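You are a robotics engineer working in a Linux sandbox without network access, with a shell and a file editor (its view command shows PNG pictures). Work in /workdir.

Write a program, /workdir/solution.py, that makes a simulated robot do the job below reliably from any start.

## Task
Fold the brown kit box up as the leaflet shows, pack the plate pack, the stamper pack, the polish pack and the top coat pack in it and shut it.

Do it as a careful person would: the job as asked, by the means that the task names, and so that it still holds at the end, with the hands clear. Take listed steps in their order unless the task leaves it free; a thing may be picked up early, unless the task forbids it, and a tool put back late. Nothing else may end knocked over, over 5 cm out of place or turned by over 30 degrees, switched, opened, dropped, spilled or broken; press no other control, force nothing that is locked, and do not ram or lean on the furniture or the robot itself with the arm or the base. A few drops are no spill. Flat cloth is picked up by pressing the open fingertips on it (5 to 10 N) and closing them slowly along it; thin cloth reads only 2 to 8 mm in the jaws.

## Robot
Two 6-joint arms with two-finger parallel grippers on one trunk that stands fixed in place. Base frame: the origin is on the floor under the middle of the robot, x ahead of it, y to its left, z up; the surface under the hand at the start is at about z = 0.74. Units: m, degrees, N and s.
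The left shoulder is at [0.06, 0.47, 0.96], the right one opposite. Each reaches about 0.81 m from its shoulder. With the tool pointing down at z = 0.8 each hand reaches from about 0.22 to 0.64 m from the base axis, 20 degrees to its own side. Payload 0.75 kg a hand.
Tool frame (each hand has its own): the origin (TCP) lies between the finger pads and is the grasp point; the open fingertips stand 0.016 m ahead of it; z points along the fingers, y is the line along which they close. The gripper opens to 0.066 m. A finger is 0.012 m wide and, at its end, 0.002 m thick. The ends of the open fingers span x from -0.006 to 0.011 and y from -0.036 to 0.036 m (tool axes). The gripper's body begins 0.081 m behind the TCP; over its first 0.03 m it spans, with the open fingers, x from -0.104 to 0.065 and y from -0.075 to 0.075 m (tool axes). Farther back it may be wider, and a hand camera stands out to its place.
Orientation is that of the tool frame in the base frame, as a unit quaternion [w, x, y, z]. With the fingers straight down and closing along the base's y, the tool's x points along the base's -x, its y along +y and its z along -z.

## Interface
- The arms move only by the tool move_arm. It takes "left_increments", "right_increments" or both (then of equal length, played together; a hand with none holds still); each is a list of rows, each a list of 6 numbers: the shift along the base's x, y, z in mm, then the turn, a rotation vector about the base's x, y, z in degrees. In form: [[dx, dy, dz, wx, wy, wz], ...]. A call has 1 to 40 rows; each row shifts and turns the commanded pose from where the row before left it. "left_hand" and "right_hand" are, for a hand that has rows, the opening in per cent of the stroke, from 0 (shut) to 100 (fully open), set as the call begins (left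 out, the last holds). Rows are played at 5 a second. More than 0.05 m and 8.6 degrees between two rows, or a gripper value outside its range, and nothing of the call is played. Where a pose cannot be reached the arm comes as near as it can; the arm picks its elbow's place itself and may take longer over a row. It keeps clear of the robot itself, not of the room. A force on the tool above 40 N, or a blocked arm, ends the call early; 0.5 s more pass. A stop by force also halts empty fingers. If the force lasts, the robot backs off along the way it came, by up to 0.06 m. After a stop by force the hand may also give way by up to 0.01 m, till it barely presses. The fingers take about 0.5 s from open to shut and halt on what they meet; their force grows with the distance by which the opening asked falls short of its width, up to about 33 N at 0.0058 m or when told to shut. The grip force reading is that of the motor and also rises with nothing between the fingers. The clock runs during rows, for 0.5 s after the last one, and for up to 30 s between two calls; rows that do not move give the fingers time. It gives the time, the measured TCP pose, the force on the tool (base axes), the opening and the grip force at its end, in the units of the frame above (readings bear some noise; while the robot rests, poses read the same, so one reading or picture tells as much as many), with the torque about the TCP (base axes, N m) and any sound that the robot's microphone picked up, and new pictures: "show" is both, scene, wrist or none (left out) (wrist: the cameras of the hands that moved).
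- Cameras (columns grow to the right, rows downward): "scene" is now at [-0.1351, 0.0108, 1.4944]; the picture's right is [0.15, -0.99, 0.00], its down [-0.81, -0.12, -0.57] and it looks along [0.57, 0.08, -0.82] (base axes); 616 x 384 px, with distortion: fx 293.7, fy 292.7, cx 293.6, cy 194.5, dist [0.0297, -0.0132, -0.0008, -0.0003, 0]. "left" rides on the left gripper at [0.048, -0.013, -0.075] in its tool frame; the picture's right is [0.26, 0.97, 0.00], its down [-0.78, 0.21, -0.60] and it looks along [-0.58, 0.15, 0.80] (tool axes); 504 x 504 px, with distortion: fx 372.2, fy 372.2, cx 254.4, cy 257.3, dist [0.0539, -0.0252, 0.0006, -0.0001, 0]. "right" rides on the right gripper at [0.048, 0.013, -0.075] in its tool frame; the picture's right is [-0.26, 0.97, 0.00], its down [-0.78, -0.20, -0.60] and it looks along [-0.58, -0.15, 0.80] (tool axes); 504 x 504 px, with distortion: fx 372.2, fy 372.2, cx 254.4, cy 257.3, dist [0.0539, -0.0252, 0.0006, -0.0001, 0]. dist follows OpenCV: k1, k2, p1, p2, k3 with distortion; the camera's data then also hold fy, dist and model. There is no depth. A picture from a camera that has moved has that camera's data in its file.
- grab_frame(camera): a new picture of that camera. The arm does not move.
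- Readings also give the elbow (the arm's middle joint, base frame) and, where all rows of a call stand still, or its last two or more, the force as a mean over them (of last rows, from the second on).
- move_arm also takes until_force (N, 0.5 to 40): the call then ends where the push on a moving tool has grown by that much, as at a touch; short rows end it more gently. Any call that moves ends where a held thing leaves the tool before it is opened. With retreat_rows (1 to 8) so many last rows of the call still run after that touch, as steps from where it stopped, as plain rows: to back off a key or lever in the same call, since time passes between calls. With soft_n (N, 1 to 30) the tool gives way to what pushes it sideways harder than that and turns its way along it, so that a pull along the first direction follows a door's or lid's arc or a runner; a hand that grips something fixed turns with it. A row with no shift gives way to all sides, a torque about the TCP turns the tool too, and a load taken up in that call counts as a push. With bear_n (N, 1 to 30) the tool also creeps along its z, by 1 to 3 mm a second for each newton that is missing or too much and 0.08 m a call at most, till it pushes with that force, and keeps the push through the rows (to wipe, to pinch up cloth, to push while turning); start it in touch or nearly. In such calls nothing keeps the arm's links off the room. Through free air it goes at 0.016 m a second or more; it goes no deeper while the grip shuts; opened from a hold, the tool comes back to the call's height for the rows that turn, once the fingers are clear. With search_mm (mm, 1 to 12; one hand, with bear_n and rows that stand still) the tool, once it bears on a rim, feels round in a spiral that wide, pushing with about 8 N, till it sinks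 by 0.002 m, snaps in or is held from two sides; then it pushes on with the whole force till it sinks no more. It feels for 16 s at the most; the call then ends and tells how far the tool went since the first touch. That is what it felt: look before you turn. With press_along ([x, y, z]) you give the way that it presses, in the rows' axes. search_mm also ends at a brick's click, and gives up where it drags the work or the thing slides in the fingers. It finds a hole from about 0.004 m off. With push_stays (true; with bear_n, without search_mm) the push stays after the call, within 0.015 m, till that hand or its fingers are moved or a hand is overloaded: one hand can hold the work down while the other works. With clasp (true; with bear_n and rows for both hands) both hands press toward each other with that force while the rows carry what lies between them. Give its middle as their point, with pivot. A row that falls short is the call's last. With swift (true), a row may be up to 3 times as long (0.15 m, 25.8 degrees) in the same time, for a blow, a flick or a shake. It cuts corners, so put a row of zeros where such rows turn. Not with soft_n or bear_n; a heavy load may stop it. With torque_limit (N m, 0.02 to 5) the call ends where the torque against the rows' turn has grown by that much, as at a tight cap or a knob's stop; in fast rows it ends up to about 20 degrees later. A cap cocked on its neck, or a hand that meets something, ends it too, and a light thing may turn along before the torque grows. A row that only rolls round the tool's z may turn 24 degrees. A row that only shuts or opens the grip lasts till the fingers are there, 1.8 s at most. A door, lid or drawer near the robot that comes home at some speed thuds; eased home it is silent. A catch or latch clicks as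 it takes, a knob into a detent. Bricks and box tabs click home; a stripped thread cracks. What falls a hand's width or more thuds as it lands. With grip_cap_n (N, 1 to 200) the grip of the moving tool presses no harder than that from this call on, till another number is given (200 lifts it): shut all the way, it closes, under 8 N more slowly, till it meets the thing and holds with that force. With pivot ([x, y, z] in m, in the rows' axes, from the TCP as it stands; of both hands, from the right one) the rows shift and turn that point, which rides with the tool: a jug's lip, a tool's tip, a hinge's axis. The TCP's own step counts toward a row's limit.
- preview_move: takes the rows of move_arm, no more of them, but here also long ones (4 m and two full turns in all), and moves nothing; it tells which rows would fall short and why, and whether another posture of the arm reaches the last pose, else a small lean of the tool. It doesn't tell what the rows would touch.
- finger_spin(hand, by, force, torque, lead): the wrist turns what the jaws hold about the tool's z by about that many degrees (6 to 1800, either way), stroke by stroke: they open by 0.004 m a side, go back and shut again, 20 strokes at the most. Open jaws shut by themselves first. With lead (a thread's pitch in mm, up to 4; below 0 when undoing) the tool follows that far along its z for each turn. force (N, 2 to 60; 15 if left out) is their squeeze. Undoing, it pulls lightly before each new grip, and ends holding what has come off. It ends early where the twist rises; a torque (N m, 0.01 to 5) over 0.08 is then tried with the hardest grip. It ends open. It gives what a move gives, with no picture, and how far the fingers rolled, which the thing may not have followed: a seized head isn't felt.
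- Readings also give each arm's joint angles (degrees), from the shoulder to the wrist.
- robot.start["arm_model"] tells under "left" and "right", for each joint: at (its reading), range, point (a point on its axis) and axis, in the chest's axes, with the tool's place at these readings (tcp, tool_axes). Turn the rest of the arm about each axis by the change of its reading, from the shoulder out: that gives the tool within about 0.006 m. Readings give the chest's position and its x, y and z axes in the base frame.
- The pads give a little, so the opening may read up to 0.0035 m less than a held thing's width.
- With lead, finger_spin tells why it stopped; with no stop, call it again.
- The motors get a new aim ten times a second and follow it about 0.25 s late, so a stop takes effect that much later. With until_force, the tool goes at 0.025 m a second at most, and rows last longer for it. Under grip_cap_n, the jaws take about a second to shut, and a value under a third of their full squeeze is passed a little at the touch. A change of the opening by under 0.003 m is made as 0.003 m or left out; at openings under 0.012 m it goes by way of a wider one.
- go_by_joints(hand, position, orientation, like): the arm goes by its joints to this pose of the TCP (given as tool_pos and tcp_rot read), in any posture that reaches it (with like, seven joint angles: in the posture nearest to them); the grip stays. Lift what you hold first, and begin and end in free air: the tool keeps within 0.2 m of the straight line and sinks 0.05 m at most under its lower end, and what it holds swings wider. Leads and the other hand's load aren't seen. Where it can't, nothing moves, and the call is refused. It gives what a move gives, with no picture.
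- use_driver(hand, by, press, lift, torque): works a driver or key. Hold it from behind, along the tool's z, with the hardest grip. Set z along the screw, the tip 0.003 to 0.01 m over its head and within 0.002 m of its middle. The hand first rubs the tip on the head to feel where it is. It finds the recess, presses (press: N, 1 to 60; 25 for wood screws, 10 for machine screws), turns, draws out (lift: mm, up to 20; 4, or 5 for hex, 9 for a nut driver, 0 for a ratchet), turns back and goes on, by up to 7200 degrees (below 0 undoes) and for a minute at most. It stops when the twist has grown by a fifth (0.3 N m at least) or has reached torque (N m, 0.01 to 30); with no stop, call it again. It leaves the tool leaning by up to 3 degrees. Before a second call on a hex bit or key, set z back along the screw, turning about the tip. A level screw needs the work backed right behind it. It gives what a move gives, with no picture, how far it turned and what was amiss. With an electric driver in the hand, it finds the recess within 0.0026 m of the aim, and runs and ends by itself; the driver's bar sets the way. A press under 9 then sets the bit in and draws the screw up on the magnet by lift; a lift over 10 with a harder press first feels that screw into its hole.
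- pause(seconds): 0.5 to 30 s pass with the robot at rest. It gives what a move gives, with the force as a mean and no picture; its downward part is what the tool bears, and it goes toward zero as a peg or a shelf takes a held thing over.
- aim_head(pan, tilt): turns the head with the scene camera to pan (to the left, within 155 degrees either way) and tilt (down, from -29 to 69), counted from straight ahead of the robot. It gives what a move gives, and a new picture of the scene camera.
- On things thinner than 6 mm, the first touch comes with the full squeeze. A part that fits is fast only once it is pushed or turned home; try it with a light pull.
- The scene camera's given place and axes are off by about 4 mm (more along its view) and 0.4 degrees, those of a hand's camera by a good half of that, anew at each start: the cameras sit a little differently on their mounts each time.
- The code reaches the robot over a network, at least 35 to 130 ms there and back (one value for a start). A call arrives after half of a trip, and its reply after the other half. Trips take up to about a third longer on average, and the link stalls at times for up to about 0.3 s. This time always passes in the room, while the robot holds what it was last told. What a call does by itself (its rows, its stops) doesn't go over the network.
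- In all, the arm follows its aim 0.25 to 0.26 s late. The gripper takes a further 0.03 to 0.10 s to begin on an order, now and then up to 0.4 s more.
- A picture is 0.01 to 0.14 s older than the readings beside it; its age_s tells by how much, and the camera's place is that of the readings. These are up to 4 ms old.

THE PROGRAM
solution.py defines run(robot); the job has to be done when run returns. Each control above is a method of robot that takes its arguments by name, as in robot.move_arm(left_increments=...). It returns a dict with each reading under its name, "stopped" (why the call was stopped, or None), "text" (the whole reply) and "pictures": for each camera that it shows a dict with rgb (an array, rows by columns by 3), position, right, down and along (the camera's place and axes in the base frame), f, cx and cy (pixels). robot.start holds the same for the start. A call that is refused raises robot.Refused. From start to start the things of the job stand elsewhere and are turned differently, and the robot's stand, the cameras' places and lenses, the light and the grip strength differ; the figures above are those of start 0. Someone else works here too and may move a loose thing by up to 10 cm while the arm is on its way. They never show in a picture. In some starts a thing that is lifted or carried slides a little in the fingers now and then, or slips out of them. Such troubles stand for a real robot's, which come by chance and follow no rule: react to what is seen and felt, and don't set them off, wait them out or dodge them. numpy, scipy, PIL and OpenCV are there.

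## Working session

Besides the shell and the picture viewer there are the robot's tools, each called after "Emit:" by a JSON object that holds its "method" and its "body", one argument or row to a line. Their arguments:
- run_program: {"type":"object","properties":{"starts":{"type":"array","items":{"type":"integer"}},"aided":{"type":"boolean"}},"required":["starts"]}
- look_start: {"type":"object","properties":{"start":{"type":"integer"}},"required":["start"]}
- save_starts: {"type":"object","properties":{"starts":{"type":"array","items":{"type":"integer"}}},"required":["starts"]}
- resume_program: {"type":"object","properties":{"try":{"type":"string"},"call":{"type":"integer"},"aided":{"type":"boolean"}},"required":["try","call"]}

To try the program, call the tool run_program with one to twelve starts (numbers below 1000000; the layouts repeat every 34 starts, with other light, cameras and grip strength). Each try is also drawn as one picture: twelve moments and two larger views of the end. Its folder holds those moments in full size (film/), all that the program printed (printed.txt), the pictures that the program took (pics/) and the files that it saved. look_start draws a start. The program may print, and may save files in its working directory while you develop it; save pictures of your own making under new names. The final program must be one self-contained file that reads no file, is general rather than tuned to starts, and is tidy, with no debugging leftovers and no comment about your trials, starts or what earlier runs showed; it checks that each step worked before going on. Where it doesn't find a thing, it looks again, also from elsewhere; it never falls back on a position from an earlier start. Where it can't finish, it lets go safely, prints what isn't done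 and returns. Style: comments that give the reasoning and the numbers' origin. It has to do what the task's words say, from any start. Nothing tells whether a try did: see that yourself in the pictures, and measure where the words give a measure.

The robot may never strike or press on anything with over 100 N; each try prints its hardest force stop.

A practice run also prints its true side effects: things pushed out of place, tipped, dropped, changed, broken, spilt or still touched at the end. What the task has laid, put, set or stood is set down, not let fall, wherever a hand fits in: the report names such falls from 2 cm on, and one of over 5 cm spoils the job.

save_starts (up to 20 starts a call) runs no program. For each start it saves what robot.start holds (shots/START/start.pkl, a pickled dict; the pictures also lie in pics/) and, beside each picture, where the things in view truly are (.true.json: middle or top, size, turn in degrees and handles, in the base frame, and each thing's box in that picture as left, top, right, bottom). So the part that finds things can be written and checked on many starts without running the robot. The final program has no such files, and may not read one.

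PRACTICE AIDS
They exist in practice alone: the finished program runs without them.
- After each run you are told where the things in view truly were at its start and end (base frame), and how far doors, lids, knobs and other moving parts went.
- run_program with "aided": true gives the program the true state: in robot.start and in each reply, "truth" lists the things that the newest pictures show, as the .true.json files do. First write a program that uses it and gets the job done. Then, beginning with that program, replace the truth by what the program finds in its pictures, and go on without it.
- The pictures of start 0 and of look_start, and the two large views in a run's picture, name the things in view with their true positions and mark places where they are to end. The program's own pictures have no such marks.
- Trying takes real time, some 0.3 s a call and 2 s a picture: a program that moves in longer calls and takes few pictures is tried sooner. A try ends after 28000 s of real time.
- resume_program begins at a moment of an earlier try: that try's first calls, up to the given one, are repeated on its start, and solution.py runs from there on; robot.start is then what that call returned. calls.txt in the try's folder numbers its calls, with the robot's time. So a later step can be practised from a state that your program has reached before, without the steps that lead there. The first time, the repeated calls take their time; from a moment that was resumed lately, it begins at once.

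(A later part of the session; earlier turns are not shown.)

```bash
cd /workdir; cat src/3box.py src/4see.py
```

```text
# ---------------------------------------------------------------- the box
# The box's own frame, in mm: u toward the side that is far from the robot, v toward
# the lid, z up, from the middle of the base. It is mirrored with the layout, so
# one set of moves serves whichever way the lid points.
CARD = 1.5


def both_halves(half):
    return half + [(-u, v) for u, v in reversed(half)]


# name: (parent, a point on the crease, direction from the crease out, outline when flat)
PANELS = {
    'base': (None, (0, 0), U, both_halves([(91, -94.6), (91, 94.6)])),
    'front': ('base', (0, -94.6), -V, both_halves([(93, -94.6), (93, -146.7)])),
    'top': ('front', (0, -146.7), -V, both_halves([(89.3, -146.7), (89.3, -151.4)])),
    'inner': ('top', (0, -151.4), -V, both_halves([(89.3, -151.4), (86.3, -201)])),
    'back': ('base', (0, 94.6), V, both_halves([(91, 94.6), (91, 146.7)])),
    'lid': ('back', (0, 146.7), V, both_halves([(87.5, 146.7), (87.5, 328.7)])),
    'flap': ('lid', (0, 328.7), V, both_halves([(85, 328.7), (72, 373)])),
}
for _end, _sign in (('far', 1), ('near', -1)):
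    for _name, _parent, _crease, _out, _outline in (
            ('side', 'base', (91, 0), U, [(91, -92.1), (143.2, -92.1), (143.2, 92.1), (91, 92.1)]),
            ('front ear', _end + ' side', (117, -92.1), -V,
             [(93.5, -92.1), (93.5, -151), (132, -151), (141.7, -131), (141.7, -92.1)]),
            ('back ear', _end + ' side', (117, 92.1), V,
             [(93.5, 92.1), (93.5, 148), (132, 148), (141.7, 129), (141.7, 92.1)]),
            ('wing', 'lid', (87.5, 240), U,
             [(87.5, 151.5), (103, 157), (117, 173), (130, 200), (130, 308), (87.5, 325.4)])):
        PANELS[_end + ' ' + _name] = (_parent, (_sign * _crease[0], _crease[1]), _out * [_sign, 1, 1],
                                      [(_sign * u, v) for u, v in _outline])


def fold(out, angle):
    """The turn that lifts the direction `out` toward z by an angle in degrees."""
    return (np.eye(3) + np.sin(rad(angle)) * (np.outer(Z, out) - np.outer(out, Z))
            + (np.cos(rad(angle)) - 1) * (np.outer(out, out) + np.outer(Z, Z)))


class Box:
    def __init__(self, x, y, yaw, mirror):
        """yaw turns the robot's x into u; mirror is +1 with the lid to the left."""
        self.x, self.y, self.yaw, self.mirror = x, y, yaw, mirror
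        self.angle = {name: 0.0 for name in PANELS if name != 'base'}

    @property
    def axes(self):
        return turn(Z * self.yaw) * [1, self.mirror, 1]

    def world(self, point):
        return np.asarray(point) / 1000 @ self.axes.T + [self.x, self.y, TABLE]

    def local(self, place):
        return (place - [self.x, self.y, TABLE]) @ self.axes * 1000

    def pose(self, point, along, camera_side):
        return self.world(point), frame(self.axes @ along, self.axes @ camera_side)

    def placing(self, name, angles=None):
        """Matrix and shift that carry a panel from its flat place to where it is now."""
        parent, crease, out, _ = PANELS[name]
        if parent is None:
            return np.eye(3), np.zeros(3)
        matrix, shift = self.placing(parent, angles)
        own = fold(out, (angles or {}).get(name, self.angle[name]))
        crease = np.r_[crease, CARD / 2]
        return matrix @ own, shift + matrix @ (crease - own @ crease)

    def on(self, name, flat, angles=None):
        matrix, shift = self.placing(name, angles)
        return np.asarray(flat) @ matrix.T + shift


def carried_by(name):
    """A panel and all that hang on it."""
    return [name] + [panel for child in PANELS if PANELS[child][0] == name for panel in carried_by(child)]


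# ---------------------------------------------------------------- seeing
CARD_WARMTH = 0.41      # log(red / blue) of the card less that of the table, in any light


class View:
    """A picture, and the camera's place and axes as far as they are known."""

    def __init__(self, picture):
        self.place = np.array(picture['position'])
        self.axes = np.array([picture[key] for key in ('right', 'down', 'along')]).T
        self.focal, self.centre = np.array([picture['f'], picture['fy']]), np.array([picture['cx'], picture['cy']])
        self.lens = np.array(picture['dist'], float)
        self.rgb = cv2.GaussianBlur(picture['rgb'].astype(np.float32), (0, 0), 0.8) + 3
        self.level = self.rgb.mean(axis=2)
        self.warmth = np.log(self.rgb[..., 0] / self.rgb[..., 2])

    def nudged(self, error, pivot):
        """The same picture from a camera turned about a pivot and shifted."""
        other, matrix = copy.copy(self), turn(error[:3])
        other.place, other.axes = pivot + matrix @ (self.place - pivot) + error[3:], matrix @ self.axes
        return other

    def project(self, places):
        seen = (places - self.place) @ self.axes
        x, y = np.moveaxis(np.clip(seen[..., :2] / np.maximum(seen[..., 2:], 0.005), -1.3, 1.3), -1, 0)
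        k1, k2, p1, p2, _ = self.lens
        r2 = x * x + y * y
        scale = 1 + k1 * r2 + k2 * r2 * r2
        return self.centre + self.focal * np.stack([x * scale + 2 * p1 * x * y + p2 * (r2 + 2 * x * x),
                                                    y * scale + 2 * p2 * x * y + p1 * (r2 + 2 * y * y)], -1)

    def rays(self, pixels):
        flat = cv2.undistortPoints(((pixels - self.centre) / self.focal).reshape(-1, 1, 2), np.eye(3), self.lens)
        return np.c_[flat[:, 0], np.ones(len(flat))] @ self.axes.T

    def inside(self, pixels, margin=2):
        return np.all((pixels > margin) & (pixels < np.array(self.level.shape[::-1]) - 1 - margin), axis=-1)


def sample(image, pixels):
    return map_coordinates(image, [pixels[..., 1], pixels[..., 0]], order=1, mode='nearest')


def rim_of(outline, step=4.0):
    """Points along a convex outline, each with its edge's direction and outward normal."""
    corners = np.c_[outline, np.zeros(len(outline))]
    rows = []
    for start, end in zip(corners, np.roll(corners, -1, axis=0)):
        count, along = int(norm(end - start) / step), unit(end - start)
        out = np.cross(along, Z) * np.sign(np.cross(along, Z) @ (start - corners.mean(axis=0)))
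        rows += [(start + (end - start) * (k + 0.5) / count, along, out) for k in range(count)]
    return np.array(rows)


RIMS = {name: rim_of(panel[3]) for name, panel in PANELS.items()}
HULLS = {name: ConvexHull(panel[3]).equations for name, panel in PANELS.items()}


def meets(box, origin, rays, names=PANELS, margin=0.0):
    """For each ray, how many of its lengths off it first meets one of the panels."""
    origin, rays = box.local(origin), rays @ box.axes * 1000
    first = np.full(len(rays), np.inf)
    for name in names:
        matrix, shift = box.placing(name)
        start, way = (origin - shift) @ matrix, rays @ matrix
        far = (CARD / 2 - start[2]) / (way[:, 2] + 1e-12)
        flat = start[:2] + way[:, :2] * far[:, None]
        hit = (far > 0) & np.all(flat @ HULLS[name][:, :2].T + HULLS[name][:, 2] < margin, axis=1)
        first = np.where(hit, np.minimum(first, far), first)
    return first


def silhouette(box, view, skip=()):
    """The rim points that stand against the table: {panel: flat points}, and their normals in the picture."""
    points, normals, beyond = {}, [], []
    for name in PANELS:
        matrix, shift = box.placing(name)
        rim = RIMS[name] @ matrix.T
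        sight = rim[:, 0] + shift - box.local(view.place)
        across = np.cross(sight, rim[:, 1])
        across *= (np.sign(np.sum(across * rim[:, 2], axis=1)) / norm(across, axis=1))[:, None]
        # Of the card's two faces, the one whose edge lies farther out makes the outline.
        flat = RIMS[name][:, 0] + np.outer(across @ matrix[:, 2] > 0, Z * CARD)
        places = flat @ matrix.T + shift
        pixels = view.project(box.world(places))
        along = view.project(box.world(places + rim[:, 1])) - pixels
        normal = along[:, ::-1] * [1, -1] / (norm(along, axis=1)[:, None] + 1e-9)
        normal *= np.sign(np.sum(normal * (view.project(box.world(places + across)) - pixels), axis=1))[:, None]
        keep = view.inside(pixels) & (name not in skip)
        points[name] = flat[keep]
        normals.append(normal[keep])
        beyond.append((places + across * norm(sight, axis=1)[:, None] * 4 / view.focal[0])[keep])
    free = np.isinf(meets(box, view.place, box.world(np.vstack(beyond)) - view.place, margin=1.5))
    parts = np.split(free, np.cumsum([len(part) for part in points.values()]))
    return {name: flat[part] for (name, flat), part in zip(points.items(), parts)}, np.vstack(normals)[free]


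def card_edges(view, pixels, normals, reach):
    """How far along each normal card gives way to table, and whether it does."""
    steps = np.arange(-reach - 4, reach + 4.1, 0.5)
    lines = pixels[:, None] + steps[:, None] * normals[:, None]
    warmth, level = sample(view.warmth, lines), sample(view.level, lines)
    drop = warmth[:, 2:-10] - warmth[:, 10:-2]
    # The table is half as bright again as the card; the black arms are far darker than either.
    ratio = level[:, 12:] / level[:, :-12]
    slope = (warmth[:, 4:-8] - warmth[:, 8:-4]) * ((drop > 0.45 * CARD_WARMTH) & (ratio > 0.8) & (ratio < 3.2)
                                                   & view.inside(lines[:, 6:-6]))
    steps = steps[6:-6]
    best = np.argmax(slope * (1 - 0.4 * np.abs(steps) / reach), axis=1)
    near = slope * (np.abs(steps - steps[best][:, None]) < 1.6)
    found = (near.max(axis=1, initial=0) > 0) & (np.abs(steps[best]) < reach)
    return (near ** 2 @ steps) / (np.sum(near ** 2, axis=1) + 1e-9), found


class Fit:
    """Lays the model's outline on a picture by moving the camera, the box and its creases.

    `doubt` is the covariance of the camera's turn and shift and of the box's x, y and yaw;
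    `creases` gives the deviation in degrees of those creases that may have moved.
    """

    def __init__(self, view, box, doubt, creases, reach, skip=()):
        prior = block_diag(doubt, np.diag(np.square(list(creases.values()), dtype=float)))
        root = np.linalg.cholesky(prior)

        def state(x):
            values, moved = root @ x, copy.deepcopy(box)
            moved.x, moved.y, moved.yaw = np.array([box.x, box.y, box.yaw]) + values[6:9]
            for name, change in zip(creases, values[9:]):
                moved.angle[name] += change
            return view.nudged(values[:6], view.place), moved

        def outline(x, points):
            seen, moved = state(x)
            return seen.project(moved.world(np.vstack([moved.on(name, flat) for name, flat in points.items()])))

        x, weight = np.zeros(len(prior)), np.eye(len(prior))
        self.count, self.share = 0, 0.0
        for span in [r for r in (60, 60, 40, 40, 28, 20, 14, 9, 6) if r <= reach] + [4, 3, 3]:
            points, normals = silhouette(state(x)[1], state(x)[0], skip)
            pixels = outline(x, points)
            misses, found = card_edges(view, pixels, normals, span)
            if found.sum() < 8:
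                self.count = 0
                break
            slope = np.stack([np.sum((outline(x + 1e-4 * step, points) - pixels) * normals, axis=1)[found] / 1e-4
                              for step in np.eye(len(x))], axis=1)
            change, noise = np.zeros(len(x)), max(0.7, span / 6)
            for _ in range(8):
                left = misses[found] - slope @ change
                # Neighbouring points share their errors, so six count as one.
                trust = 1 / (noise ** 2 + left ** 2) / 6
                weight = slope.T @ (slope * trust[:, None]) + np.eye(len(x))
                change = np.linalg.solve(weight, slope.T @ (trust * misses[found]) - x)
            x = x + change
            self.count, self.share = int(np.sum(np.abs(left) < 1.5)), np.sum(np.abs(left) < 1.5) / len(found)
        self.view, self.box = state(x)
        self.change, self.strain = (root @ x)[:9], norm(x)
        self.doubt = (root @ np.linalg.inv(weight) @ root.T)[:9, :9]


class Survey:
    """Where the box, the cameras and the arms truly are, with one covariance for all.

    The state holds the box's x, y and yaw, the scene camera's turn and shift, and for each
    arm its joint offsets, the shift of its base and that of its camera on the mount.
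    """
    BOX, SCENE, ARM = slice(0, 3), slice(3, 9), {'left': slice(9, 21), 'right': slice(21, 33)}

    def __init__(self, rig, box):
        self.rig, self.box = rig, box
        self.scene = np.zeros(6)
        arm = np.r_[rad([0.8, 0.8, 0.8, 3, 3, 3]), [0.012] * 3, 0.0015, 0.0015, 0.003]
        self.doubt = np.diag(np.r_[0.01, 0.01, 0.05, [rad(0.45)] * 3, [0.004] * 3, arm, arm] ** 2)

    def loosen(self, shift, yaw):
        """The box may have moved by so many mm and degrees."""
        self.doubt[self.BOX, self.BOX] += np.diag([shift / 1000, shift / 1000, rad(yaw)]) ** 2

    def view(self, camera, picture):
        """The picture from the camera's true place, and how that place hangs on the state."""
        view, slope = View(picture), np.zeros((9, len(self.doubt)))
        slope[6:, self.BOX] = np.eye(3)
        if camera == 'scene':
            slope[:6, self.SCENE] = np.eye(6)
            return view.nudged(self.scene, view.place), slope
        hand = self.rig.hands[camera]
        (read, read_axes), (place, axes) = forward(hand.side, hand.q), forward(hand.side, hand.q + hand.offset)
        slope[:6, self.ARM[camera]] = np.c_[jacobian(hand.side, hand.q + hand.offset, (view.place - read) @ read_axes),
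                                            np.vstack([np.zeros((3, 6)), np.c_[np.eye(3), axes]])]
        error = np.r_[turn_between(read_axes, axes), place + hand.shift + axes @ hand.mount - read]
        return view.nudged(error, read), slope

    def learn(self, slope, prior, change, posterior):
        gain = self.doubt @ slope.T @ np.linalg.inv(prior)
        self.doubt = self.doubt + gain @ (posterior - prior) @ gain.T
        step = gain @ change
        self.box.x, self.box.y, self.box.yaw = np.array([self.box.x, self.box.y, self.box.yaw]) + step[self.BOX]
        self.scene = self.scene + step[self.SCENE]
        for name, hand in self.rig.hands.items():
            offset, shift, mount = np.split(step[self.ARM[name]], [6, 9])
            hand.offset, hand.shift, hand.mount = hand.offset + offset, hand.shift + shift, hand.mount + mount

    def see(self, camera, picture, creases=None, reach=14, skip=()):
        """Refine the state from a picture; None if the box isn't where it was expected."""
        view, slope = self.view(camera, picture)
        own = [rad(0.03)] * 3 + [0.0003] * 3 if camera == 'scene' else [rad(0.25)] * 3 + [0.0008] * 3
        prior = slope @ self.doubt @ slope.T + np.diag(np.r_[own, 1e-5, 1e-5, 1e-5] ** 2)
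        folded = {name: 3.0 for name, angle in self.box.angle.items() if angle > 2 and name not in skip}
        fit = Fit(view, self.box, prior, {**folded, **(creases or {})}, reach, skip)
        log_fit(self, camera, fit)  #D
        if fit.count < 30 or fit.strain > 7:
            return None
        self.learn(slope, prior, fit.change, fit.doubt)
        self.box.angle.update({name: fit.box.angle[name] for name in creases or ()})
        return fit

    def touched(self, hand, height):
        """The fingertip rests on something so many mm above the table."""
        place, axes = hand.pose()
        slope = np.zeros((1, len(self.doubt)))
        slope[0, self.ARM[hand.name]] = np.r_[jacobian(hand.side, hand.q + hand.offset, hand.spot)[5], Z, 0, 0, 0]
        miss = TABLE + height / 1000 + 0.005 * abs(axes[2, 0]) - place[2]
        prior = slope @ self.doubt @ slope.T
        share = prior / (prior + 0.001 ** 2)
        if abs(miss) < 3 * np.sqrt(prior[0, 0]) + 0.003:
            self.learn(slope, prior, share[0] * miss, prior * (1 - share))


def table_grid(step):
    """Places on the table's plane, in rows along x and columns along y."""
    x, y = np.meshgrid(np.arange(0.1, 0.85, step), np.arange(-0.75, 0.75, step), indexing='ij')
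    return np.stack([x, y, np.full_like(x, TABLE)], axis=-1)


def table_colour(view):
    """The table fills most of the scene picture's middle, and is its brightest part."""
    colours = view.rgb[tuple(np.clip(view.project(table_grid(0.01)[25:45, 20:130]), 0, [615, 383]).astype(int).T[::-1])]
    colours = colours.reshape(-1, 3)
    level = colours.sum(axis=1)
    return np.median(colours[level > np.percentile(level, 60)], axis=0)


def cardness(view, white):
    """+1 on card, -1 on the table, 0 on what hides them."""
    tint = np.log(view.rgb / white)
    warmth, green = tint[..., 0] - tint[..., 2], tint[..., 1] - (tint[..., 0] + tint[..., 2]) / 2
    lit = view.level > 0.3 * white.mean()
    card = lit & (np.abs(warmth - 1.1 * CARD_WARMTH) < 0.22) & (np.abs(green) < 0.12)
    table = (view.level > 0.5 * white.mean()) & (np.abs(warmth) < 0.18) & (np.abs(green) < 0.08)
    return card.astype(np.float32) - table


def search(view, white, box, yaws, edge=0.0, bonus=0.0):
    """Where the box, folded as it is, best matches the scene picture: score, card covered, x, y, yaw.

    The floor this side of the table's `edge` is as brown as the card, and is left out. A bonus
    for the box's last known place keeps an arm that hides part of it from misleading the search.
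    """
    step, half = 0.004, 100
    grid = table_grid(step)
    pixels = view.project(grid)
    seen = np.pad(sample(cardness(view, white), pixels) * view.inside(pixels) * (grid[..., 0] > edge), half)
    best = (-np.inf,)
    for yaw in yaws:
        trial, shape = copy.copy(box), np.zeros((2 * half + 1,) * 2, np.float32)
        trial.yaw = yaw
        for name, panel in PANELS.items():
            sight = trial.world(trial.on(name, np.c_[panel[3], np.zeros(len(panel[3]))])) - view.place
            shadow = view.place + sight * (TABLE - view.place[2]) / sight[:, 2:]
            cv2.fillPoly(shape, [np.round((shadow[:, 1::-1] - [box.y, box.x]) / step + half).astype(np.int32)], 1)
        # Card inside the outline and table in a band round it both count for a match.
        banded = shape - 2 * (cv2.dilate(shape, np.ones((9, 9))) - shape)
        score = cv2.matchTemplate(seen, banded, cv2.TM_CCORR) / np.abs(banded).sum()
        score += bonus * (np.hypot(norm(grid[..., :2] - [box.x, box.y], axis=-1), 0.15 * (yaw - box.yaw)) < 0.012)
        at = np.unravel_index(score.argmax(), score.shape)
        covered = np.sum(shape * seen[at[0]:at[0] + len(shape), at[1]:at[1] + len(shape)])
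        best = max(best, (score[at], covered, *grid[at][:2], yaw))
    return best


# The packs: length, width and height in mm, and the hue of their print in degrees.
PACKS = {'plate': ((125, 55, 18), 303), 'stamper': ((60, 32, 26), 212),
         'polish': ((70, 28, 26), 163), 'top coat': ((70, 28, 26), 0)}


def pack_corners(name, x, y, yaw):
    unit_box = np.array([(a, b, c) for c in (0, 1) for a, b in ((-0.5, -0.5), (0.5, -0.5), (0.5, 0.5), (-0.5, 0.5))])
    return unit_box * PACKS[name][0] / 1000 @ turn(Z * yaw).T + [x, y, TABLE]


def pack_pixels(view, white, name):
    """The largest patch of the pack's hue that lies over the table."""
    red, green, blue = np.moveaxis(np.log(view.rgb / white), -1, 0)
    colour = (red - green + 1.155j * ((red + green) / 2 - blue)) * np.exp(-1j * rad(PACKS[name][1]))
    strength = np.abs(colour) * (np.abs(np.angle(colour)) < rad(24)) * (view.level > 0.16 * white.mean())
    # Glare pales the print, so the limit follows the strongest colour nearby.
    mask = strength > np.clip(0.5 * cv2.dilate(strength.astype(np.float32), np.ones((7, 7))), 0.12, 0.3)
    mask = cv2.morphologyEx(mask.astype(np.uint8), cv2.MORPH_OPEN, np.ones((2, 2)))
    # The white lettering splits the patch, so pieces a few pixels apart count as one.
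    labels = cv2.connectedComponents(cv2.dilate(mask, np.ones((7, 7))))[1]
    best = np.zeros((0, 2))
    for label in np.flatnonzero(np.bincount(labels[(mask > 0) & (strength > 0.3)]) > 12):
        pixels = np.argwhere((labels == label) & (mask > 0))[:, ::-1] - 0.5
        ray = view.rays(pixels.mean(axis=0))[0]
        x, y, _ = view.place + ray * (TABLE + 0.012 - view.place[2]) / ray[2]
        if ray[2] < 0 and 0.15 < x < 0.85 and abs(y) < 0.75 and len(pixels) > len(best):
            best = pixels
    return best


def find_pack(view, white, name):
    """The x, y and yaw at which the pack's outline matches its patch, and the misfit in mm; or None."""
    pixels = pack_pixels(view, white, name)
    if len(pixels) < 25:
        return None
    ways = np.array([np.cos(rad(np.arange(0, 360, 10))), np.sin(rad(np.arange(0, 360, 10)))])
    extent = (pixels @ ways).max(axis=0)
    ray = view.rays(pixels.mean(axis=0))[0]
    far = (TABLE + 0.012 - view.place[2]) / ray[2]

    def misses(state):
        """Blur makes the patch a little larger or smaller all round; the last unknown is by how much."""
        return np.r_[(view.project(pack_corners(name, *state[:3])) @ ways).max(axis=0) + state[3] - extent, state[3]]

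    fit = min((least_squares(misses, [*(view.place + ray * far)[:2], yaw, 0], x_scale=[0.002, 0.002, 0.1, 1])
               for yaw in rad([0, 60, 120])), key=lambda result: result.cost)
    return fit.x[:3], 1000 * far / view.focal[0] * np.sqrt(np.mean(fit.fun ** 2))
```

```bash
cd /workdir; cat src/5hand.py
```

```text
# ---------------------------------------------------------------- handling the blank
DOWN = frame(-Z, -U)
SLIDE = 12      # N on the blank while it is slid, enough to keep both fingers down
HOLD = 23       # N on the blank, which the table then holds with a fifth of that
MOST_FORCE = 28  # N in the reading, which the joints' friction swells; the robot stops at 40


def leaning(toward, lean, aside=np.zeros(3), slant=0):
    """Fingers down, their tips leading by `lean` degrees one way and `slant` another."""
    along = toward * np.sin(rad(lean)) - Z * np.cos(rad(lean))
    return along * np.cos(rad(slant)) + aside * np.sin(rad(slant))


def reaching(hand, *places):
    """Axes that lean outward just enough to reach these places, the camera toward the arm."""
    away = [(place - shoulder(hand.side)) * [1, 1, 0] for place in places]
    heading = unit(sum(map(unit, away)))
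    lean = np.arcsin(np.clip((max(map(norm, away)) - 0.5) / 0.216, 0, 0.7))
    return frame(leaning(heading, deg(lean)), -heading)


def within_reach(hand, place, axes):
    """A pose in free air, drawn toward the shoulder if the arm is too short for it."""
    inward = unit((shoulder(hand.side) - place) * [1, 1, 0])
    poses = [(place + inward * shift, axes) for shift in np.arange(0, 0.08, 0.004)]
    return next((pose for pose in poses if hand.joints_for(*pose) is not None), poses[0])


class Work:
    """Looking at the box and the basic ways of touching it."""

    def __init__(self, robot):
        self.rig = Rig(robot)
        self.box = None
        self.shapes = [{}]  # the sets of crease angles between which a picture has to decide
        self.edge = 0.0     # x of the table's near edge
        self.pins = {}      # the point of the box that a hand presses on

    def find_blank(self):
        """Find the flat box. F is the hand by its front wall, L the one by its lid."""
        self.park(*self.rig.hands.values())
        for pan in (0, 20, -20, None):
            picture = self.rig.picture('scene')
            view = View(picture)
            self.white = table_colour(view)
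            score, _, x, y, yaw = search(view, self.white, Box(0.4, 0, 0, 1), rad(np.arange(0, 360, 4)))
            if score > 0.55:
                break
            if pan is None:
                raise Stuck('the flat box is not in sight')
            self.rig.take(self.rig.robot.aim_head(pan=pan, tilt=55))
        self.box = Box(x, y, (yaw + np.pi / 2) % np.pi - np.pi / 2, 1 if np.cos(yaw) > 0 else -1)
        self.survey = Survey(self.rig, self.box)
        self.survey.see('scene', picture, reach=6)
        names = ('left', 'right') if self.box.mirror < 0 else ('right', 'left')
        self.F, self.L = (self.rig.hands[name] for name in names)
        self.calibrate()
        self.find_table_edge()

    def park(self, *hands):
        """Wait high and to the side, where the head sees the whole table."""
        self.lift(*hands)
        self.rig.swing({hand: (np.array([0.27, 0.52 * hand.side, 0.99]), DOWN) for hand in hands},
                       opening={hand: STROKE for hand in hands})

    def calibrate(self):
        """Views of the blank from three sides tell each arm's offsets."""
        for hand in (self.F, self.L):
            for x, y, z, heading, lean in ((0.33, 0.22, 0.92, 25, 10), (0.4, 0.2, 0.88, 85, 0),
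                                           (0.47, 0.14, 0.87, 140, 10)):
                axes = turn(Z * -hand.side * rad(heading)) @ turn(V * rad(lean)) @ DOWN
                self.rig.swing({hand: (np.array([x, y * hand.side, z]), axes)}, rest=2)
                self.expect_box()
                self.look(hand, reach=60)
            self.park(hand)

    def find_table_edge(self):
        view = self.survey.view('scene', self.rig.picture('scene'))[0]
        grid = table_grid(0.004)[:, 75:300]
        table = sample(cardness(view, self.white), view.project(grid)) < -0.5
        # The edge runs along y; things on it only hide the table, so most columns tell it.
        runs = cv2.erode(table.astype(np.uint8), np.ones((5, 1)), anchor=(0, 0))
        self.edge = np.percentile(grid[runs.argmax(axis=0), 0, 0][runs.any(axis=0)], 30)

    def look(self, hand=None, creases=None, reach=14, skip=()):
        camera = hand.name if hand else 'scene'
        return self.survey.see(camera, self.rig.picture(camera), creases, reach if hand else min(reach, 6), skip)

    def look_from_end(self, hand, skip=()):
        """From above the hand's own end of the base, where both corners stand out against the table."""
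        out = V if hand is self.L else -V
        self.use(hand)
        self.approach(hand, self.box.pose(out * 190 + 135 * Z, -Z, out), STROKE)
        self.survey.loosen(3, 1.5)
        self.look(hand, reach=20, skip=skip)

    def measure(self, name, angles, hand=None):
        """A crease's angle: the one of those given whose outline best matches the picture, refined."""
        camera = hand.name if hand else 'scene'
        picture = self.rig.picture(camera)
        view = self.survey.view(camera, picture)[0]
        moving = carried_by(name)
        pixels = np.mgrid[2:view.level.shape[1]:2 + 3 * bool(hand), 2:view.level.shape[0]:2 + 3 * bool(hand)]
        pixels = pixels.reshape(2, -1).T.astype(float)
        rays, seen = view.rays(pixels), sample(cardness(view, self.white), pixels)
        to_crease = self.box.world(self.box.on(name, np.r_[PANELS[name][1], 0])) - view.place
        over_table = view.place[0] + rays[:, 0] * (view.place[2] - TABLE) / np.maximum(-rays[:, 2], 1e-6) > self.edge
        keep = (seen != 0) & over_table & (norm(np.cross(rays, to_crease), axis=1) < 0.3 * norm(rays, axis=1))
        rays, seen = rays[keep], seen[keep]
        keep = np.isinf(meets(self.box, view.place, rays, [other for other in PANELS if other not in moving]))
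        scores = []
        for self.box.angle[name] in angles:
            scores.append(seen[keep] @ np.isfinite(meets(self.box, view.place, rays[keep], moving)))
        self.box.angle[name] = float(angles[int(np.argmax(scores))])
        self.survey.see(camera, picture, {name: 4.0}, 14 if hand else 6)
        note(self, 'measured ' + name)  #D
        return self.box.angle[name]

    def tip(self, hand):
        return self.box.local(hand.pose()[0])

    def use(self, hand, gap=0.0, toward=None, axes=None):
        """Give paths for the middle of the fingertips, or for the finger on one side."""
        hand.spot = FINGERTIP
        if toward is not None:
            hand.spot = FINGERTIP + V * np.sign(axes[:, 1] @ self.box.axes @ toward) * (gap / 2 + 0.001)

    def approach(self, hand, pose, gap, height=130):
        here, axes = hand.pose(hand.goal)
        z = TABLE + height / 1000
        if here[2] < z - 0.005:
            self.rig.move({hand: [within_reach(hand, np.r_[here[:2], z], axes)]}, speed=0.15, rest=0)
        self.rig.swing({hand: within_reach(hand, np.r_[pose[0][:2], max(z, pose[0][2])], pose[1])}, opening={hand: gap})
        self.rig.settle(hand, pose, speed=0.15)

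    def feel_down(self, hand, pose, depths):
        """Step down by so many mm from a pose till the tool stays behind; whether it did."""
        for depth in depths:
            self.rig.move({hand: [(pose[0] - depth / 1000 * Z, pose[1])]}, speed=0.03, free=False)
            if hand.pose()[0][2] - hand.pose(hand.goal)[0][2] > 0.0025:
                return True
        return False

    def land(self, hand, pose, height):
        """Lower the fingertip on something so many mm thick, which also tells the arm's height."""
        corner = 5 * abs(pose[1][2, 0])
        if not self.feel_down(hand, (np.r_[pose[0][:2], TABLE + (height + corner) / 1000], pose[1]), (3, 5.5, 8, 10.5, 13)):
            raise Stuck('the %s hand found nothing to rest on' % hand.name)
        if abs(off := self.tip(hand)[2] - height - corner) > 4: print('    landed', hand.name, round(off, 1))  #D
        self.survey.touched(hand, height)
        return self.tip(hand)[2]

    def bear(self, hand, force):
        """Press down with a force, in steps, and with less if the reading comes too near the robot's limit."""
        place, axes = hand.pose(hand.goal)
        level = hand.joints_for(np.r_[place[:2], max(place[2], hand.pose()[0][2] - 0.002)], axes)
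        hand.goal = hand.goal if level is None else level
        for most in (min(force, 12), force)[:1 + (force > 12)]:
            self.rig.play({hand: [hand.goal] * 2}, free=False,
                          push={hand: -Z * min(most, MOST_FORCE - hand.force - hand.push[2] + 8 * (most <= 12))})
        self.level(hand)
        if hand.force > MOST_FORCE + 3: print('    bear', hand.name, hand.push[2], hand.force)  #D

    def level(self, hand):
        """Roll the hand till both fingers bear, for the box would spin under one. The torque tells how they share the load."""
        for _ in range(6):
            place, axes = hand.pose(hand.goal)
            line = unit(np.cross(axes[:, 1], Z))
            if abs(hand.torque @ line) < 0.1 - 0.007 * hand.push[2]:
                break
            # The wrist gives by about a degree for each N m.
            self.rig.move({hand: [(place, turn(line * rad(hand.torque @ line)) @ axes)]}, free=False, push={hand: hand.push})
        if _ > 4: print('    level', hand.name, round(hand.torque @ line, 2), hand.push)  #D

    def press(self, hand, point, axes):
        """Set both open fingers on the card, so that it cannot turn under them."""
        place = self.box.world(point)
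        self.lift(hand, height=30)
        self.use(hand)
        self.approach(hand, within_reach(hand, np.r_[place[:2], TABLE + 0.075], axes), STROKE)
        self.expect_box()
        self.rig.settle(hand, (place + 0.015 * Z, axes), speed=0.15)
        self.expect_box()
        self.land(hand, (place, axes), max(CARD, point[2]))
        self.pins[hand.name] = point

    def pinch(self, hand):
        """Shut the fingers; whether they hold card. It reads 0.6 to 2 mm, and empty fingers 0.3 at most."""
        self.rig.play({hand: [hand.goal]}, free=False, opening={hand: 0}, rest=8, grip_cap_n=15)
        if hand.gap < 0.0008: print('    gap', round(hand.gap * 1000, 1))  #D
        return hand.gap > 0.00045

    def release(self, hand, gap=STROKE):
        self.rig.play({hand: [hand.goal]}, free=False, opening={hand: gap}, rest=3, grip_cap_n=200)

    def brace(self, hand, force):
        self.rig.play({hand: [hand.goal]}, free=False, rest=0, push={hand: self.box.axes @ force + Z * hand.push[2]})

    def lift(self, *hands, height=130):
        poses = {hand: hand.pose(hand.goal) for hand in hands if hand.pose(hand.goal)[0][2] < TABLE + height / 1000 - 0.005}
        for hand in hands:
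            self.pins.pop(hand.name, None)
        if poses:
            self.rig.move({hand: [within_reach(hand, place + 0.012 * Z, axes)] for hand, (place, axes) in poses.items()},
                          speed=0.04, free=False, rest=0)
            self.rig.move({hand: [within_reach(hand, np.r_[place[:2], TABLE + height / 1000], axes)]
                           for hand, (place, axes) in poses.items()}, speed=0.15)

    def let_go(self):
        """After a mishap: open the fingers, go straight up and out of the way."""
        for hand in self.rig.hands.values():
            for step in (lambda: self.rig.play({hand: [hand.goal]}, free=False, opening={hand: max(hand.gap, 0.03)},
                                               rest=3, grip_cap_n=200),
                         lambda: self.lift(hand), lambda: self.park(hand)):
                try:
                    step()
                except Stuck:
                    continue

    def slide(self, hands, x, y, yaw=0.0):
        """Slide the box under the fingers that press on it; whether it has got there."""
        box, goal = self.box, np.array([x, y, yaw])
        force = SLIDE if len(hands) == 1 else 0.7 * SLIDE
        for tried in range(3):
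            start, paths, push = np.array([box.x, box.y, box.yaw]), {}, {}
            if norm((goal - start) * [1, 1, 0.2]) < 0.01 or (tried and len(hands) == 1 and abs(yaw - box.yaw) > rad(9)):
                break
            for hand in hands:
                self.bear(hand, force)
                place, axes = hand.pose(hand.goal)
                paths[hand] = [(Box(*way, box.mirror).world(box.local(place)), turn(Z * (way[2] - box.yaw)) @ axes)
                               for way in np.linspace(start, goal, 5)[1:]]
                # The table holds back with a good quarter of the force.
                push[hand] = force * (0.28 * unit(paths[hand][-1][0] - place + 1e-6) - Z)
            self.rig.move(paths, speed=0.06, spin=20, free=False, push=push, rest=2)
            self.rig.play({hand: [hand.goal] for hand in hands}, free=False, rest=0, push={hand: -force * Z for hand in hands})
            box.x, box.y, box.yaw = goal
            self.find_box()
        return norm([x - box.x, y - box.y]) < 0.025 and abs(yaw - box.yaw) < rad(6)

    def square(self, x, y):
        """Slide the box to a place and square to the robot with both hands, far apart on it."""
        box = self.box
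        for hand, point in ((self.F, (0, -20 if box.angle['far side'] else -120, 0)), (self.L, (0, 220, 0))):
            self.press(hand, point, reaching(hand, box.world(point), Box(x, y, 0, box.mirror).world(point)))
        arrived = self.slide((self.F, self.L), x, y)
        self.park(self.F, self.L)
        if not arrived:
            raise Stuck('the box does not slide into place')

    def search_box(self, picture, turns, bonus):
        view = self.survey.view('scene', picture)[0]
        return search(view, self.white, self.box, self.box.yaw + rad(np.arange(-turns, turns + 1, 3)), self.edge, bonus)

    def expect_box(self):
        score, _, x, y, yaw = self.search_box(self.rig.picture('scene'), 39, 0.06)
        if norm([x - self.box.x, y - self.box.y, 0.15 * (yaw - self.box.yaw)]) > 0.02:
            note(self, 'moved? %.2f %.3f %.3f %.0f' % (score, x, y, deg(yaw)))  #D
            raise Stuck('the box has been moved')

    def find_box(self, turns=30):
        """Search the whole table for the box, in each of the shapes that it may have."""
        picture, matches = self.rig.picture('scene'), []
        for shape in self.shapes:
            self.box.angle.update(shape)
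            matches.append(self.search_box(picture, turns, 0.0))
        best = np.argmax([match[1] for match in matches])
        score, _, *place = matches[best]
        if score < 0.4:
            raise Stuck('the box is not in sight')
        self.box.angle.update(self.shapes[best])
        self.box.x, self.box.y, self.box.yaw = place
        if len(matches) > 1: note(self, 'shapes %s' % (np.array(matches)[:, 1] / 100).round())  #D
        self.survey.loosen(6, 3)
        self.survey.see('scene', picture, reach=6)
        if score < .5: note(self, 'found %.2f' % score)  #D

    def hold(self, hand, point, lean=None, camera_side=None, to=None, force=HOLD):
        """Pin the box at a point, after sliding it square to a place: x, and y toward the front hand."""
        def pin():
            if self.pins.get(hand.name) != point:
                self.press(hand, point, self.tilted(hand, lean, camera_side) if lean else reaching(hand, self.box.world(point)))

        if to is not None:
            to = to[0], to[1] * self.F.side
            # A box that stands far askew, or turns under one hand, takes both.
            if abs(self.box.yaw) < rad(15):
                pin()
            if abs(self.box.yaw) >= rad(15) or not self.slide((hand,), *to):
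                note(self, 'squaring')  #D
                self.park(self.F, self.L)
                self.square(*to)
        pin()
        self.bear(hand, force)

    def tilted(self, hand, lean, camera_side):
        """Axes for holding: the tips lead toward the other hand, and the jaws open along u."""
        return self.box.pose(Z, leaning(V if hand is self.F else -V, lean), camera_side)[1]

    def edge_poses(self, edge, inward, aside, slant, camera_side):
        """Poses by depth past an edge, height and lean, with the jaws opening across the edge."""
        def at(depth, z, lean):
            along = leaning(inward, lean, aside, slant)
            x = np.cross(inward * np.cos(rad(lean)) + Z * np.sin(rad(lean)), along)
            return self.box.pose(np.r_[edge, 0] + inward * depth + Z * z, along, x * np.sign(x @ camera_side))
        return at

    def pry(self, hand, at, inward, force, width, top):
        """Lift a flat panel's edge to the height `top` with the pad of the finger that stands outside it.

        Friction alone lifts it the first 2 mm, and the crease keeps about half of that.
        On a second pass the slanted pad gets under the edge and carries it up.
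        """
        rig, way = self.rig, self.box.axes @ inward

        def depth():
            return (hand.pose()[0] - at(0, 0, 8)[0]) @ way * 1000

        def raise_edge(edge, lean, height, unstuck=-np.inf):
            """Gives the heights ordered last and as the tip left the table, its depth then, and whether the edge still stops it."""
            rig.settle(hand, at(edge - 5, 6, lean), within=0.004, speed=0.03)
            floor = self.land(hand, at(edge - 5, 0, lean), 0)
            z = leaving = floor - 2.4
            met = now = depth()
            for _ in range(20):
                rig.move({hand: [at(edge, z, lean)]}, speed=0.015, free=False, rest=0, push={hand: way * force})
                note_pry(self, hand, at, inward)  #D
                # As the table lets go of the tip, the push slides it in. It is raised only once it has stopped.
                sliding, now = depth() > now + 0.8, depth()
                hand.give_way(waist=sliding)
                risen = self.tip(hand)[2] - floor
                leaving, met = z if risen < 0.6 else leaving, now if risen < 1.2 else met
                stopped = now < min(met + 3, 8)
                if not stopped or (risen > height and not sliding):
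                    break
                if not sliding:
                    # The joints' friction holds the tip down for some mm more; meanwhile the blank creeps.
                    z = max(z + (0.8 if risen > 0.3 else 1.2), unstuck - 1 if now > edge - 1 else z)
            note_pry(self, hand, at, inward, True)  #D
            return z, leaving, met, stopped

        edge = -0.5
        for _ in range(3):
            z, leaving, met, stopped = raise_edge(edge, 6, 1.9)
            if stopped:
                # Sinking while it lets go, the pad would wipe the edge flat again.
                rig.move({hand: [at(edge, z + 1.5, 6)]}, speed=0.003, free=False, push={hand: -0.5 * way})
                edge = met
                z = raise_edge(edge, 11, 0.3, leaving)[0]
                break
            edge = max(met, -2) if met < 7 else edge - 4
        # Friction creeps, so this lift is made in one go.
        ups = np.linspace(0, top, round(top / 6.3) + 1)[1:]
        ins = width - np.sqrt(width ** 2 - ups ** 2)
        rig.move({hand: [at(edge + step, z + up, np.interp(up, [6, 19, 38], [17, 20, 23])) for step, up in zip(ins, ups)]},
                 speed=0.03, free=False, push={hand: hand.push})
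        note_pry(self, hand, at, inward, 2)  #D

    def prying(self, hand, holder, name, at, out, width):
        """Lift a panel's edge to about 45 degrees, a little differently each time, till the caller is content."""
        for force in (2.3, 2.3, 2.8, 1.9, 2.5, 3.2):
            self.use(hand, STROKE, out, at(0, 0, 8)[1])
            self.approach(hand, at(-8, 50, 8), STROKE, height=100)
            self.survey.loosen(3, 1.5)
            self.look(hand, reach=20)
            self.brace(holder, 2 * out)
            self.level(holder)
            if self.box.angle[name] < 15:
                self.pry(hand, at, -out, force, width, 0.72 * width)
            else:
                self.rig.move({hand: [at(-8, 5, 20), at(8, 5, 25), at(0.38 * width, 0.55 * width, 25)]}, speed=0.05, free=False)
                self.box.angle[name] = 0.0
            yield
        raise Stuck('the %s would not come up' % name)
```

```bash
cd /workdir; cat src/6fold.py
```

```text
# ---------------------------------------------------------------- folding
# A crease springs back to about 0.6 of the angle at which it was held for some seconds.
CREEP_TIME = 9
HEEL = np.array([-0.104, 0, -0.095])    # the corner of the gripper's body, in tool axes
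SEAT = (-68, -94.6)     # where on the front wall's crease the fingers work, so that the heel comes down within its length


class Folding(Work):
    """The leaflet's steps 2 to 10. One hand holds the box and slides it to where the other can work.

    The places, as x and as y toward the front hand, keep that hand clear of the robot's deck
    and of the leaflet, and the edge that it pries on the table.
    """

    def straighten(self):
        self.square(max(0.37, self.edge + 0.08), 0.1 * self.F.side)

    def fold_over(self, name, holder, hand, edge, aside, slant, camera_side, most, rest, force=1.5):
        """Pry a flat panel up, and hold it over at the angle `most`, from which it springs back to `rest`."""
        box, rig = self.box, self.rig
        crease, out = np.r_[PANELS[name][1], 0], PANELS[name][2]
        width = (np.r_[edge, 0] - crease) @ out
        at = self.edge_poses(edge, -out, aside, slant, camera_side)

        def arc(angle):
            c, s, radius = np.cos(rad(angle)), np.sin(rad(angle)), width * np.interp(angle, [50, 80], [0.82, 0.69])
            return at(width - radius * c - 2 * s, radius * s - 2 * c, np.interp(angle, [25, 155], [22, 35]))

        self.moving = carried_by(name)  #D
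        for _ in self.prying(hand, holder, name, at, out, width):
            # A push square to the panel makes up for the crease's, by which the soft arm would stay behind.
            for angles in np.split(np.linspace(58, most, 9), 3):
                rig.move({hand: [arc(angle) for angle in angles]}, speed=0.07, free=False, rest=0,
                         push={hand: box.axes @ fold(out, angles[-1]) @ Z * force})
            rig.wait(CREEP_TIME)
            rig.move({hand: [arc(angle) for angle in np.linspace(most, 0.7 * rest, 6)]}, speed=0.1, free=False)
            self.brace(holder, 0 * U)
            self.lift(hand)
            self.survey.loosen(4, 2)
            self.look(hand, reach=28, skip=carried_by(name))
            if self.measure(name, np.arange(0, 120, 5), hand) > 0.85 * rest:
                break
        box.angle[name] = rest
        self.moving = []  #D

    def take_edge(self, hand, holder, name, edge, height, lean):
        """Pry up the panel at either end of the blank and pinch it, 25 mm or so from its edge, at this height and lean."""
        out = PANELS[name][2]
        at = self.edge_poses(edge, -out, U, 0, -U)
        for _ in self.prying(hand, holder, name, at, out, (edge - np.array(PANELS[name][1])) @ out[:2]):
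            peek(self, 'pried')  #D
            self.rig.move({hand: [at(26, 29, 26)]}, speed=0.05, free=False, rest=0, push={hand: 0.5 * hand.push})
            self.brace(holder, 0 * U)
            # The hand follows the closing, so that the finger under the card stays where it is.
            for gap in (STROKE, 0.046, 0.026, 0.006):
                self.use(hand, gap, out, at(0, 0, 8)[1])
                self.rig.move({hand: [at(32, height, lean)]}, speed=0.05, free=False, rest=0, opening={hand: gap})
            self.use(hand)
            if self.pinch(hand):
                peek(self, 'pinched')  #D
                return
            self.lift(hand, height=60)
            self.release(hand)

    def far_side(self):
        # The holder stands nearly in line with the push, so that the blank doesn't turn.
        self.hold(self.L, (-75, 15, 0), to=(max(0.37, self.edge + 0.08), 0.1))
        self.fold_over('far side', self.L, self.F, (143.2, -20), V, 25, -V, 155, 82)
        self.park(self.F, self.L)

    def near_side(self):
        self.hold(self.F, (28, -60, 0), 28, -V, (max(0.45, self.edge + 0.18), 0.1))
        self.fold_over('near side', self.F, self.L, (-143.2, 20), -V, 25, V, 155, 82)
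        self.park(self.F, self.L)

    def ears(self, hand, wall, most):
        """Swing each ear round in the slot between the fingers, which also keeps its side upright."""
        box, rig = self.box, self.rig
        out = V if wall == 'back' else -V
        names = {'far %s ear' % wall: U, 'near %s ear' % wall: -U}

        def at(across, angle, height=32):
            along = out * np.cos(rad(angle)) - across * np.sin(rad(angle))
            crease = across * (93 if wall == 'front' else 91) + out * 92.1
            # Which way the camera faces is set by the range of the wrist's roll.
            return box.pose(crease + along * 46 + height * Z, leaning(-out, 10), along * across[0])

        def catch(across):
            """The angle at which the fingers find the ear. It is in line with its side unless an earlier try has moved it."""
            for angle in (0, 55, 100):
                self.approach(hand, at(across, angle), 0.05, height=85)
                if self.pinch(hand):
                    return angle
                self.release(hand, 0.03)
            raise Stuck('a %s ear is not between the fingers' % wall)

        self.look_from_end(hand, skip=names)
        for name, across in names.items():
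            if box.angle[name] > 45:
                continue
            self.moving = [name, PANELS[name][0]]  #D
            start = catch(across)
            self.release(hand, 0.005)
            rig.move({hand: [at(across, angle) for angle in np.linspace(start, most, 12)]}, speed=0.05, free=False)
            rig.wait(CREEP_TIME)
            rig.move({hand: [at(across, angle) for angle in np.linspace(most, 96, 6)]}, speed=0.06, free=False)
            if not self.pinch(hand):
                raise Stuck('the %s slipped out of the fingers' % name)
            # Pressed to the floor, the ear draws its side upright, which then springs back the less.
            rig.move({hand: [at(across, 96, 23)]}, speed=0.02, free=False, rest=8)
            peek(self, 'nudged')  #D
            self.release(hand, 0.03)
            self.lift(hand, height=85)
            box.angle[name] = 90.0
            peek(self, 'ear')  #D

    def hold_for_front(self):
        self.hold(self.L, (0, 75, 0), 34, -V, (max(0.42, self.edge + 0.12), 0.1))

    def front_ears(self):
        self.hold_for_front()
        self.ears(self.F, 'front', 155)

    def crease_top(self):
        """Crease the wall top while the front wall still lies on the table, then lift the wall a little.

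        The upright wall has no stop behind it, and would give before this crease does. Of the
        two creases 5 mm apart, a push along the table makes the lower one take the bend.
        """
        F, rig, box = self.F, self.rig, self.box
        at = self.edge_poses((0, 0), V, U, 0, -U)
        self.moving = carried_by('front')  #D
        self.take_edge(F, self.L, 'top', (0, -201), 24, 52)
        # The front wall has come up by as much as lays the inner wall between the fingertips.
        placings = [box.placing('inner', {'front': front, 'top': 28 - front, 'inner': 10}) for front in range(25)]
        held = min(((self.tip(F) - shift) @ matrix for matrix, shift in placings), key=lambda flat: abs(flat[2] - CARD / 2))
        print('    held', held)  #D

        def carry(front, top, inner):
            return at(*box.on('inner', held, {'front': front, 'top': top, 'inner': inner})[1:], 90 - front - top - inner)

        self.brace(self.L, -3.5 * V)
        rig.move({F: [carry(8, top, 10) for top in (25, 40, 56, 74)]}, speed=0.03, spin=15, free=False, push={F: box.axes @ V * 4})
        rig.wait(CREEP_TIME - 2)
        peek(self, 'held')  #D
        box.angle['top'] = 42.0
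        rig.move({F: [carry(8, 55, 5)]}, speed=0.04, free=False, rest=0)
        self.brace(self.L, 0 * V)
        rig.move({F: [carry(front, 45, 3) for front in (18, 32, 45, 58)]}, speed=0.04, free=False, rest=8)
        peek(self, 'lifted')  #D
        rig.move({F: [carry(44, 42, 3), carry(30, 42, 3)]}, speed=0.04, free=False)
        if not self.pinch(F):
            raise Stuck('the inner wall slipped out of the fingers')
        self.release(F)
        peek(self, 'dropped')  #D
        box.angle['front'] = 26.0

    def raise_front(self):
        """Get one finger behind the wall and push it up to the ears."""
        F, rig, box = self.F, self.rig, self.box
        at = self.edge_poses(SEAT, V, U, 0, -U)

        def behind(angle, radius, lean):
            c, s = np.cos(rad(angle)), np.sin(rad(angle))
            return at(-radius * c - 2 * s, radius * s - 2 * c, lean)

        self.use(F, STROKE, -V, at(0, 0, 0)[1])
        if self.tip(F)[2] > 90:
            self.approach(F, at(-75, 45, 35), STROKE)
        rig.move({F: [at(-75, 45, 35), at(-62, 14, 50), behind(24, 43, 58)]}, speed=0.04, free=False)
        # Leaning far over, the fingers let the inner wall pass under the leading one.
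        rig.move({F: [behind(45, 43, 65), behind(68, 43, 67), behind(82, 42, 66)]}, speed=0.04, free=False, rest=4,
                 push={F: box.axes @ V})
        up = self.measure('front', np.arange(0, 100, 5)) > 60
        box.angle['front'] = 50.0 if up else 26.0
        if not up:
            raise Stuck('the front wall did not come up')

    def close_top(self):
        """The leading finger folds the inner wall over and down, while the other keeps the front wall upright.

        Past upright the wall would throw the ears inward, so the push is trimmed to keep the fingers where it stands.
        """
        F, rig, box = self.F, self.rig, self.box
        at = self.edge_poses(SEAT, V, U, 0, -U)
        self.use(F)

        def step(angle, force):
            radius = np.interp(angle, [45, 65, 90, 120], [46, 40, 35, 33])
            behind = np.array([-0.75, np.interp(angle, [90, 120, 150, 160], [40, 33, 24, 22])])
            across = np.array([radius * np.sin(rad(angle)) + 4 * (angle > 100), 53 + radius * np.cos(rad(angle))]) - behind
            pose = at(*(behind + across / 2), deg(np.arctan2(across[1], across[0])))
            rig.move({F: [pose]}, speed=0.04, free=False, opening={F: norm(across) / 1000}, push={F: box.axes @ V * force})
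            miss = self.tip(F) - box.local(pose[0])
            if miss[2] > 12:
                raise Stuck('the inner wall does not go down')
            return miss[1]

        step(32, 0.8)
        upright, force = step(32, 1.6) - 1.8, 0.9
        for angle, ease in zip((32, 45, 55, 65, 77, 90, 102, 115, 130, 145, 160), (0, 0.1, 0.4, 0.3) + (0,) * 7):
            force -= ease
            for _ in range(3):
                miss = step(angle, force) - upright
                force = np.clip(force - miss / 4, -2, 3)
                if abs(miss) < 0.8 or angle > 110:
                    break
            if angle in (32, 55, 77, 102, 130, 160): peek(self, 'to %d f%.1f' % (angle, force))  #D

    def seat_tabs(self):
        """Pinched low, the tabs stand over their slots. The hand then tilts till its heel presses the wall top down."""
        F, rig = self.F, self.rig

        def at(depth, height, slant=0):
            return self.edge_poses(SEAT, V, -U, slant, -U)(depth, height, 0)

        rig.move({F: [at(8, 8)]}, speed=0.02, free=False, opening={F: 0.022})
        for _ in range(5):
            # The tabs scrape the floor on their way, so the fingers rise as they shut, to let the inner wall ride up.
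            rig.move({F: [at(3, 8), at(2.3, 16)]}, speed=0.006, free=False, opening={F: 0}, rest=4, grip_cap_n=18)
            peek(self, 'pinched %.1f %s' % (F.gap * 1000, self.tip(F)))  #D
            if F.gap < 0.0075:
                break
            rig.move({F: [at(4, 8)]}, speed=0.02, free=False, opening={F: F.gap + 0.003})
        if not 0.004 < F.gap < 0.0075:
            raise Stuck('the walls do not close round the ears')
        rig.move({F: [at(2.3, 12), at(2.3, 12, 32)]}, spin=15, free=False, opening={F: 0}, grip_cap_n=6)
        peek(self, 'tilted F%.0f' % F.force)  #D
        F.spot = HEEL
        for force in (6, 11, 16, 20):
            if F.force < MOST_FORCE - 2:
                rig.play({F: [F.goal] * 2}, free=False, push={F: -force * Z}, rest=4)
                peek(self, 'press %d heel %s F%.0f' % (force, self.tip(F), F.force))  #D
        rig.play({F: [F.goal]}, free=False)
        self.use(F)
        self.release(F, 0.03)
        self.lift(F)

    def front_wall(self):
        box = self.box
        self.hold_for_front()
        if box.angle['front'] < 15:
            self.crease_top()
        else:
            self.look_from_end(self.F, skip=carried_by('front'))
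        self.raise_front()
        self.close_top()
        self.seat_tabs()
        self.park(self.F)
        # With the tabs out, the front wall falls back to about 52 degrees.
        box.angle.update(top=89.5, inner=89.5)
        if self.measure('front', np.arange(40, 95, 5)) < 75:
            box.angle.update(front=52.0, top=50.0, inner=45.0)
            raise Stuck('the tabs did not click home')
        box.angle.update({name: 89.5 for name in ('front', 'far side', 'near side')})
        self.moving = []  #D

    def hold_wall(self):
        """Hold the tray by its front wall's top. Pressed hard or drawn outward there, it would tip."""
        self.hold(self.F, (0, -91, 53.6), 25, V, force=13)
        self.brace(self.F, 1.2 * V)

    def hold_floor(self, to=None):
        self.hold(self.F, (0, -35, 0), 10, V, to)

    def back_ears(self):
        self.park(self.L)
        self.hold_floor((max(0.4, self.edge + 0.08), 0.02))
        self.hold_wall()
        self.ears(self.L, 'back', 160)
        self.park(self.F, self.L)

    def on_lid(self, back, lid, along, lean):
        """A fingertip on the lid's outer face, so many mm from its crease, at these angles of back wall and lid."""
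        point = self.box.on('lid', (0, 146.7 + along, -1), {'back': back, 'lid': lid})
        return self.edge_poses((0, 94.6), -V, U, 0, -U)(94.6 - point[1], point[2], lean)

    def on_flap(self, back, lid, flap):
        """The fingertips on the flap and along it, at these angles of the three creases."""
        point = self.box.on('flap', (0, 347, 0), {'back': back, 'lid': lid, 'flap': flap})
        return self.edge_poses((0, 94.6), -V, U, 0, -U)(94.6 - point[1], point[2], 90 - back - lid - flap)

    def hold_lid(self, y):
        self.hold(self.F, (-12, 185, 0), 24, V, (max(0.37, self.edge + 0.08), y))

    def back_wall(self):
        """Stand the back wall up against the ears, with the flap for a handle, then lay the lid down again.

        Wings and flap can only be creased while the table backs the lid.
        """
        F, L, box, rig = self.F, self.L, self.box, self.rig
        self.hold_floor((max(0.37, self.edge + 0.08), 0.09))
        self.hold_lid(0.09)
        self.moving = carried_by('back')  #D
        self.take_edge(L, F, 'flap', (0, 373), 16, 35)
        box.angle['flap'] = 28.0
        self.hold_floor()
        # The lid's crease gives by some 8 degrees, so the way goes that much beyond upright.
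        way = [self.on_flap(back, 0, np.interp(back, [0, 25, 95], [55, 45, -22])) for back in np.linspace(0, 95, 11)]
        rig.move({L: way}, speed=0.1, free=False, rest=5)
        upright = self.measure('back', np.arange(0, 110, 5)) > 70
        box.angle['back'] = 0.0
        rig.move({L: way[::-1]}, speed=0.1, free=False)
        rig.wait(CREEP_TIME)
        peek(self, 'down')  #D
        self.release(L)
        self.lift(L)
        if not upright:
            raise Stuck('the back wall did not come up')
        self.press(L, (0, 305, 0), self.tilted(L, 20, -V))
        self.slide((F, L), max(0.43, self.edge + 0.16), 0.18 * F.side)
        self.lift(F)

    def near_wing(self):
        self.hold(self.L, (0, 305, 0), 20, -V, (max(0.43, self.edge + 0.16), 0.18))
        self.fold_over('near wing', self.L, self.F, (-130, 215), V, 15, -V, 165, 91)
        self.park(self.F, self.L)

    def far_wing(self):
        self.hold_lid(0.135)
        self.fold_over('far wing', self.F, self.L, (130, 270), -V, 25, V, 165, 91)

    def flap(self):
        """The flap is left short of upright: its spring against the inner wall is what keeps the box shut."""
        self.hold_lid(0.135)
        self.fold_over('flap', self.F, self.L, (0, 373), U, 0, -U, 120, 70, force=0)
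        self.park(self.F, self.L)
```

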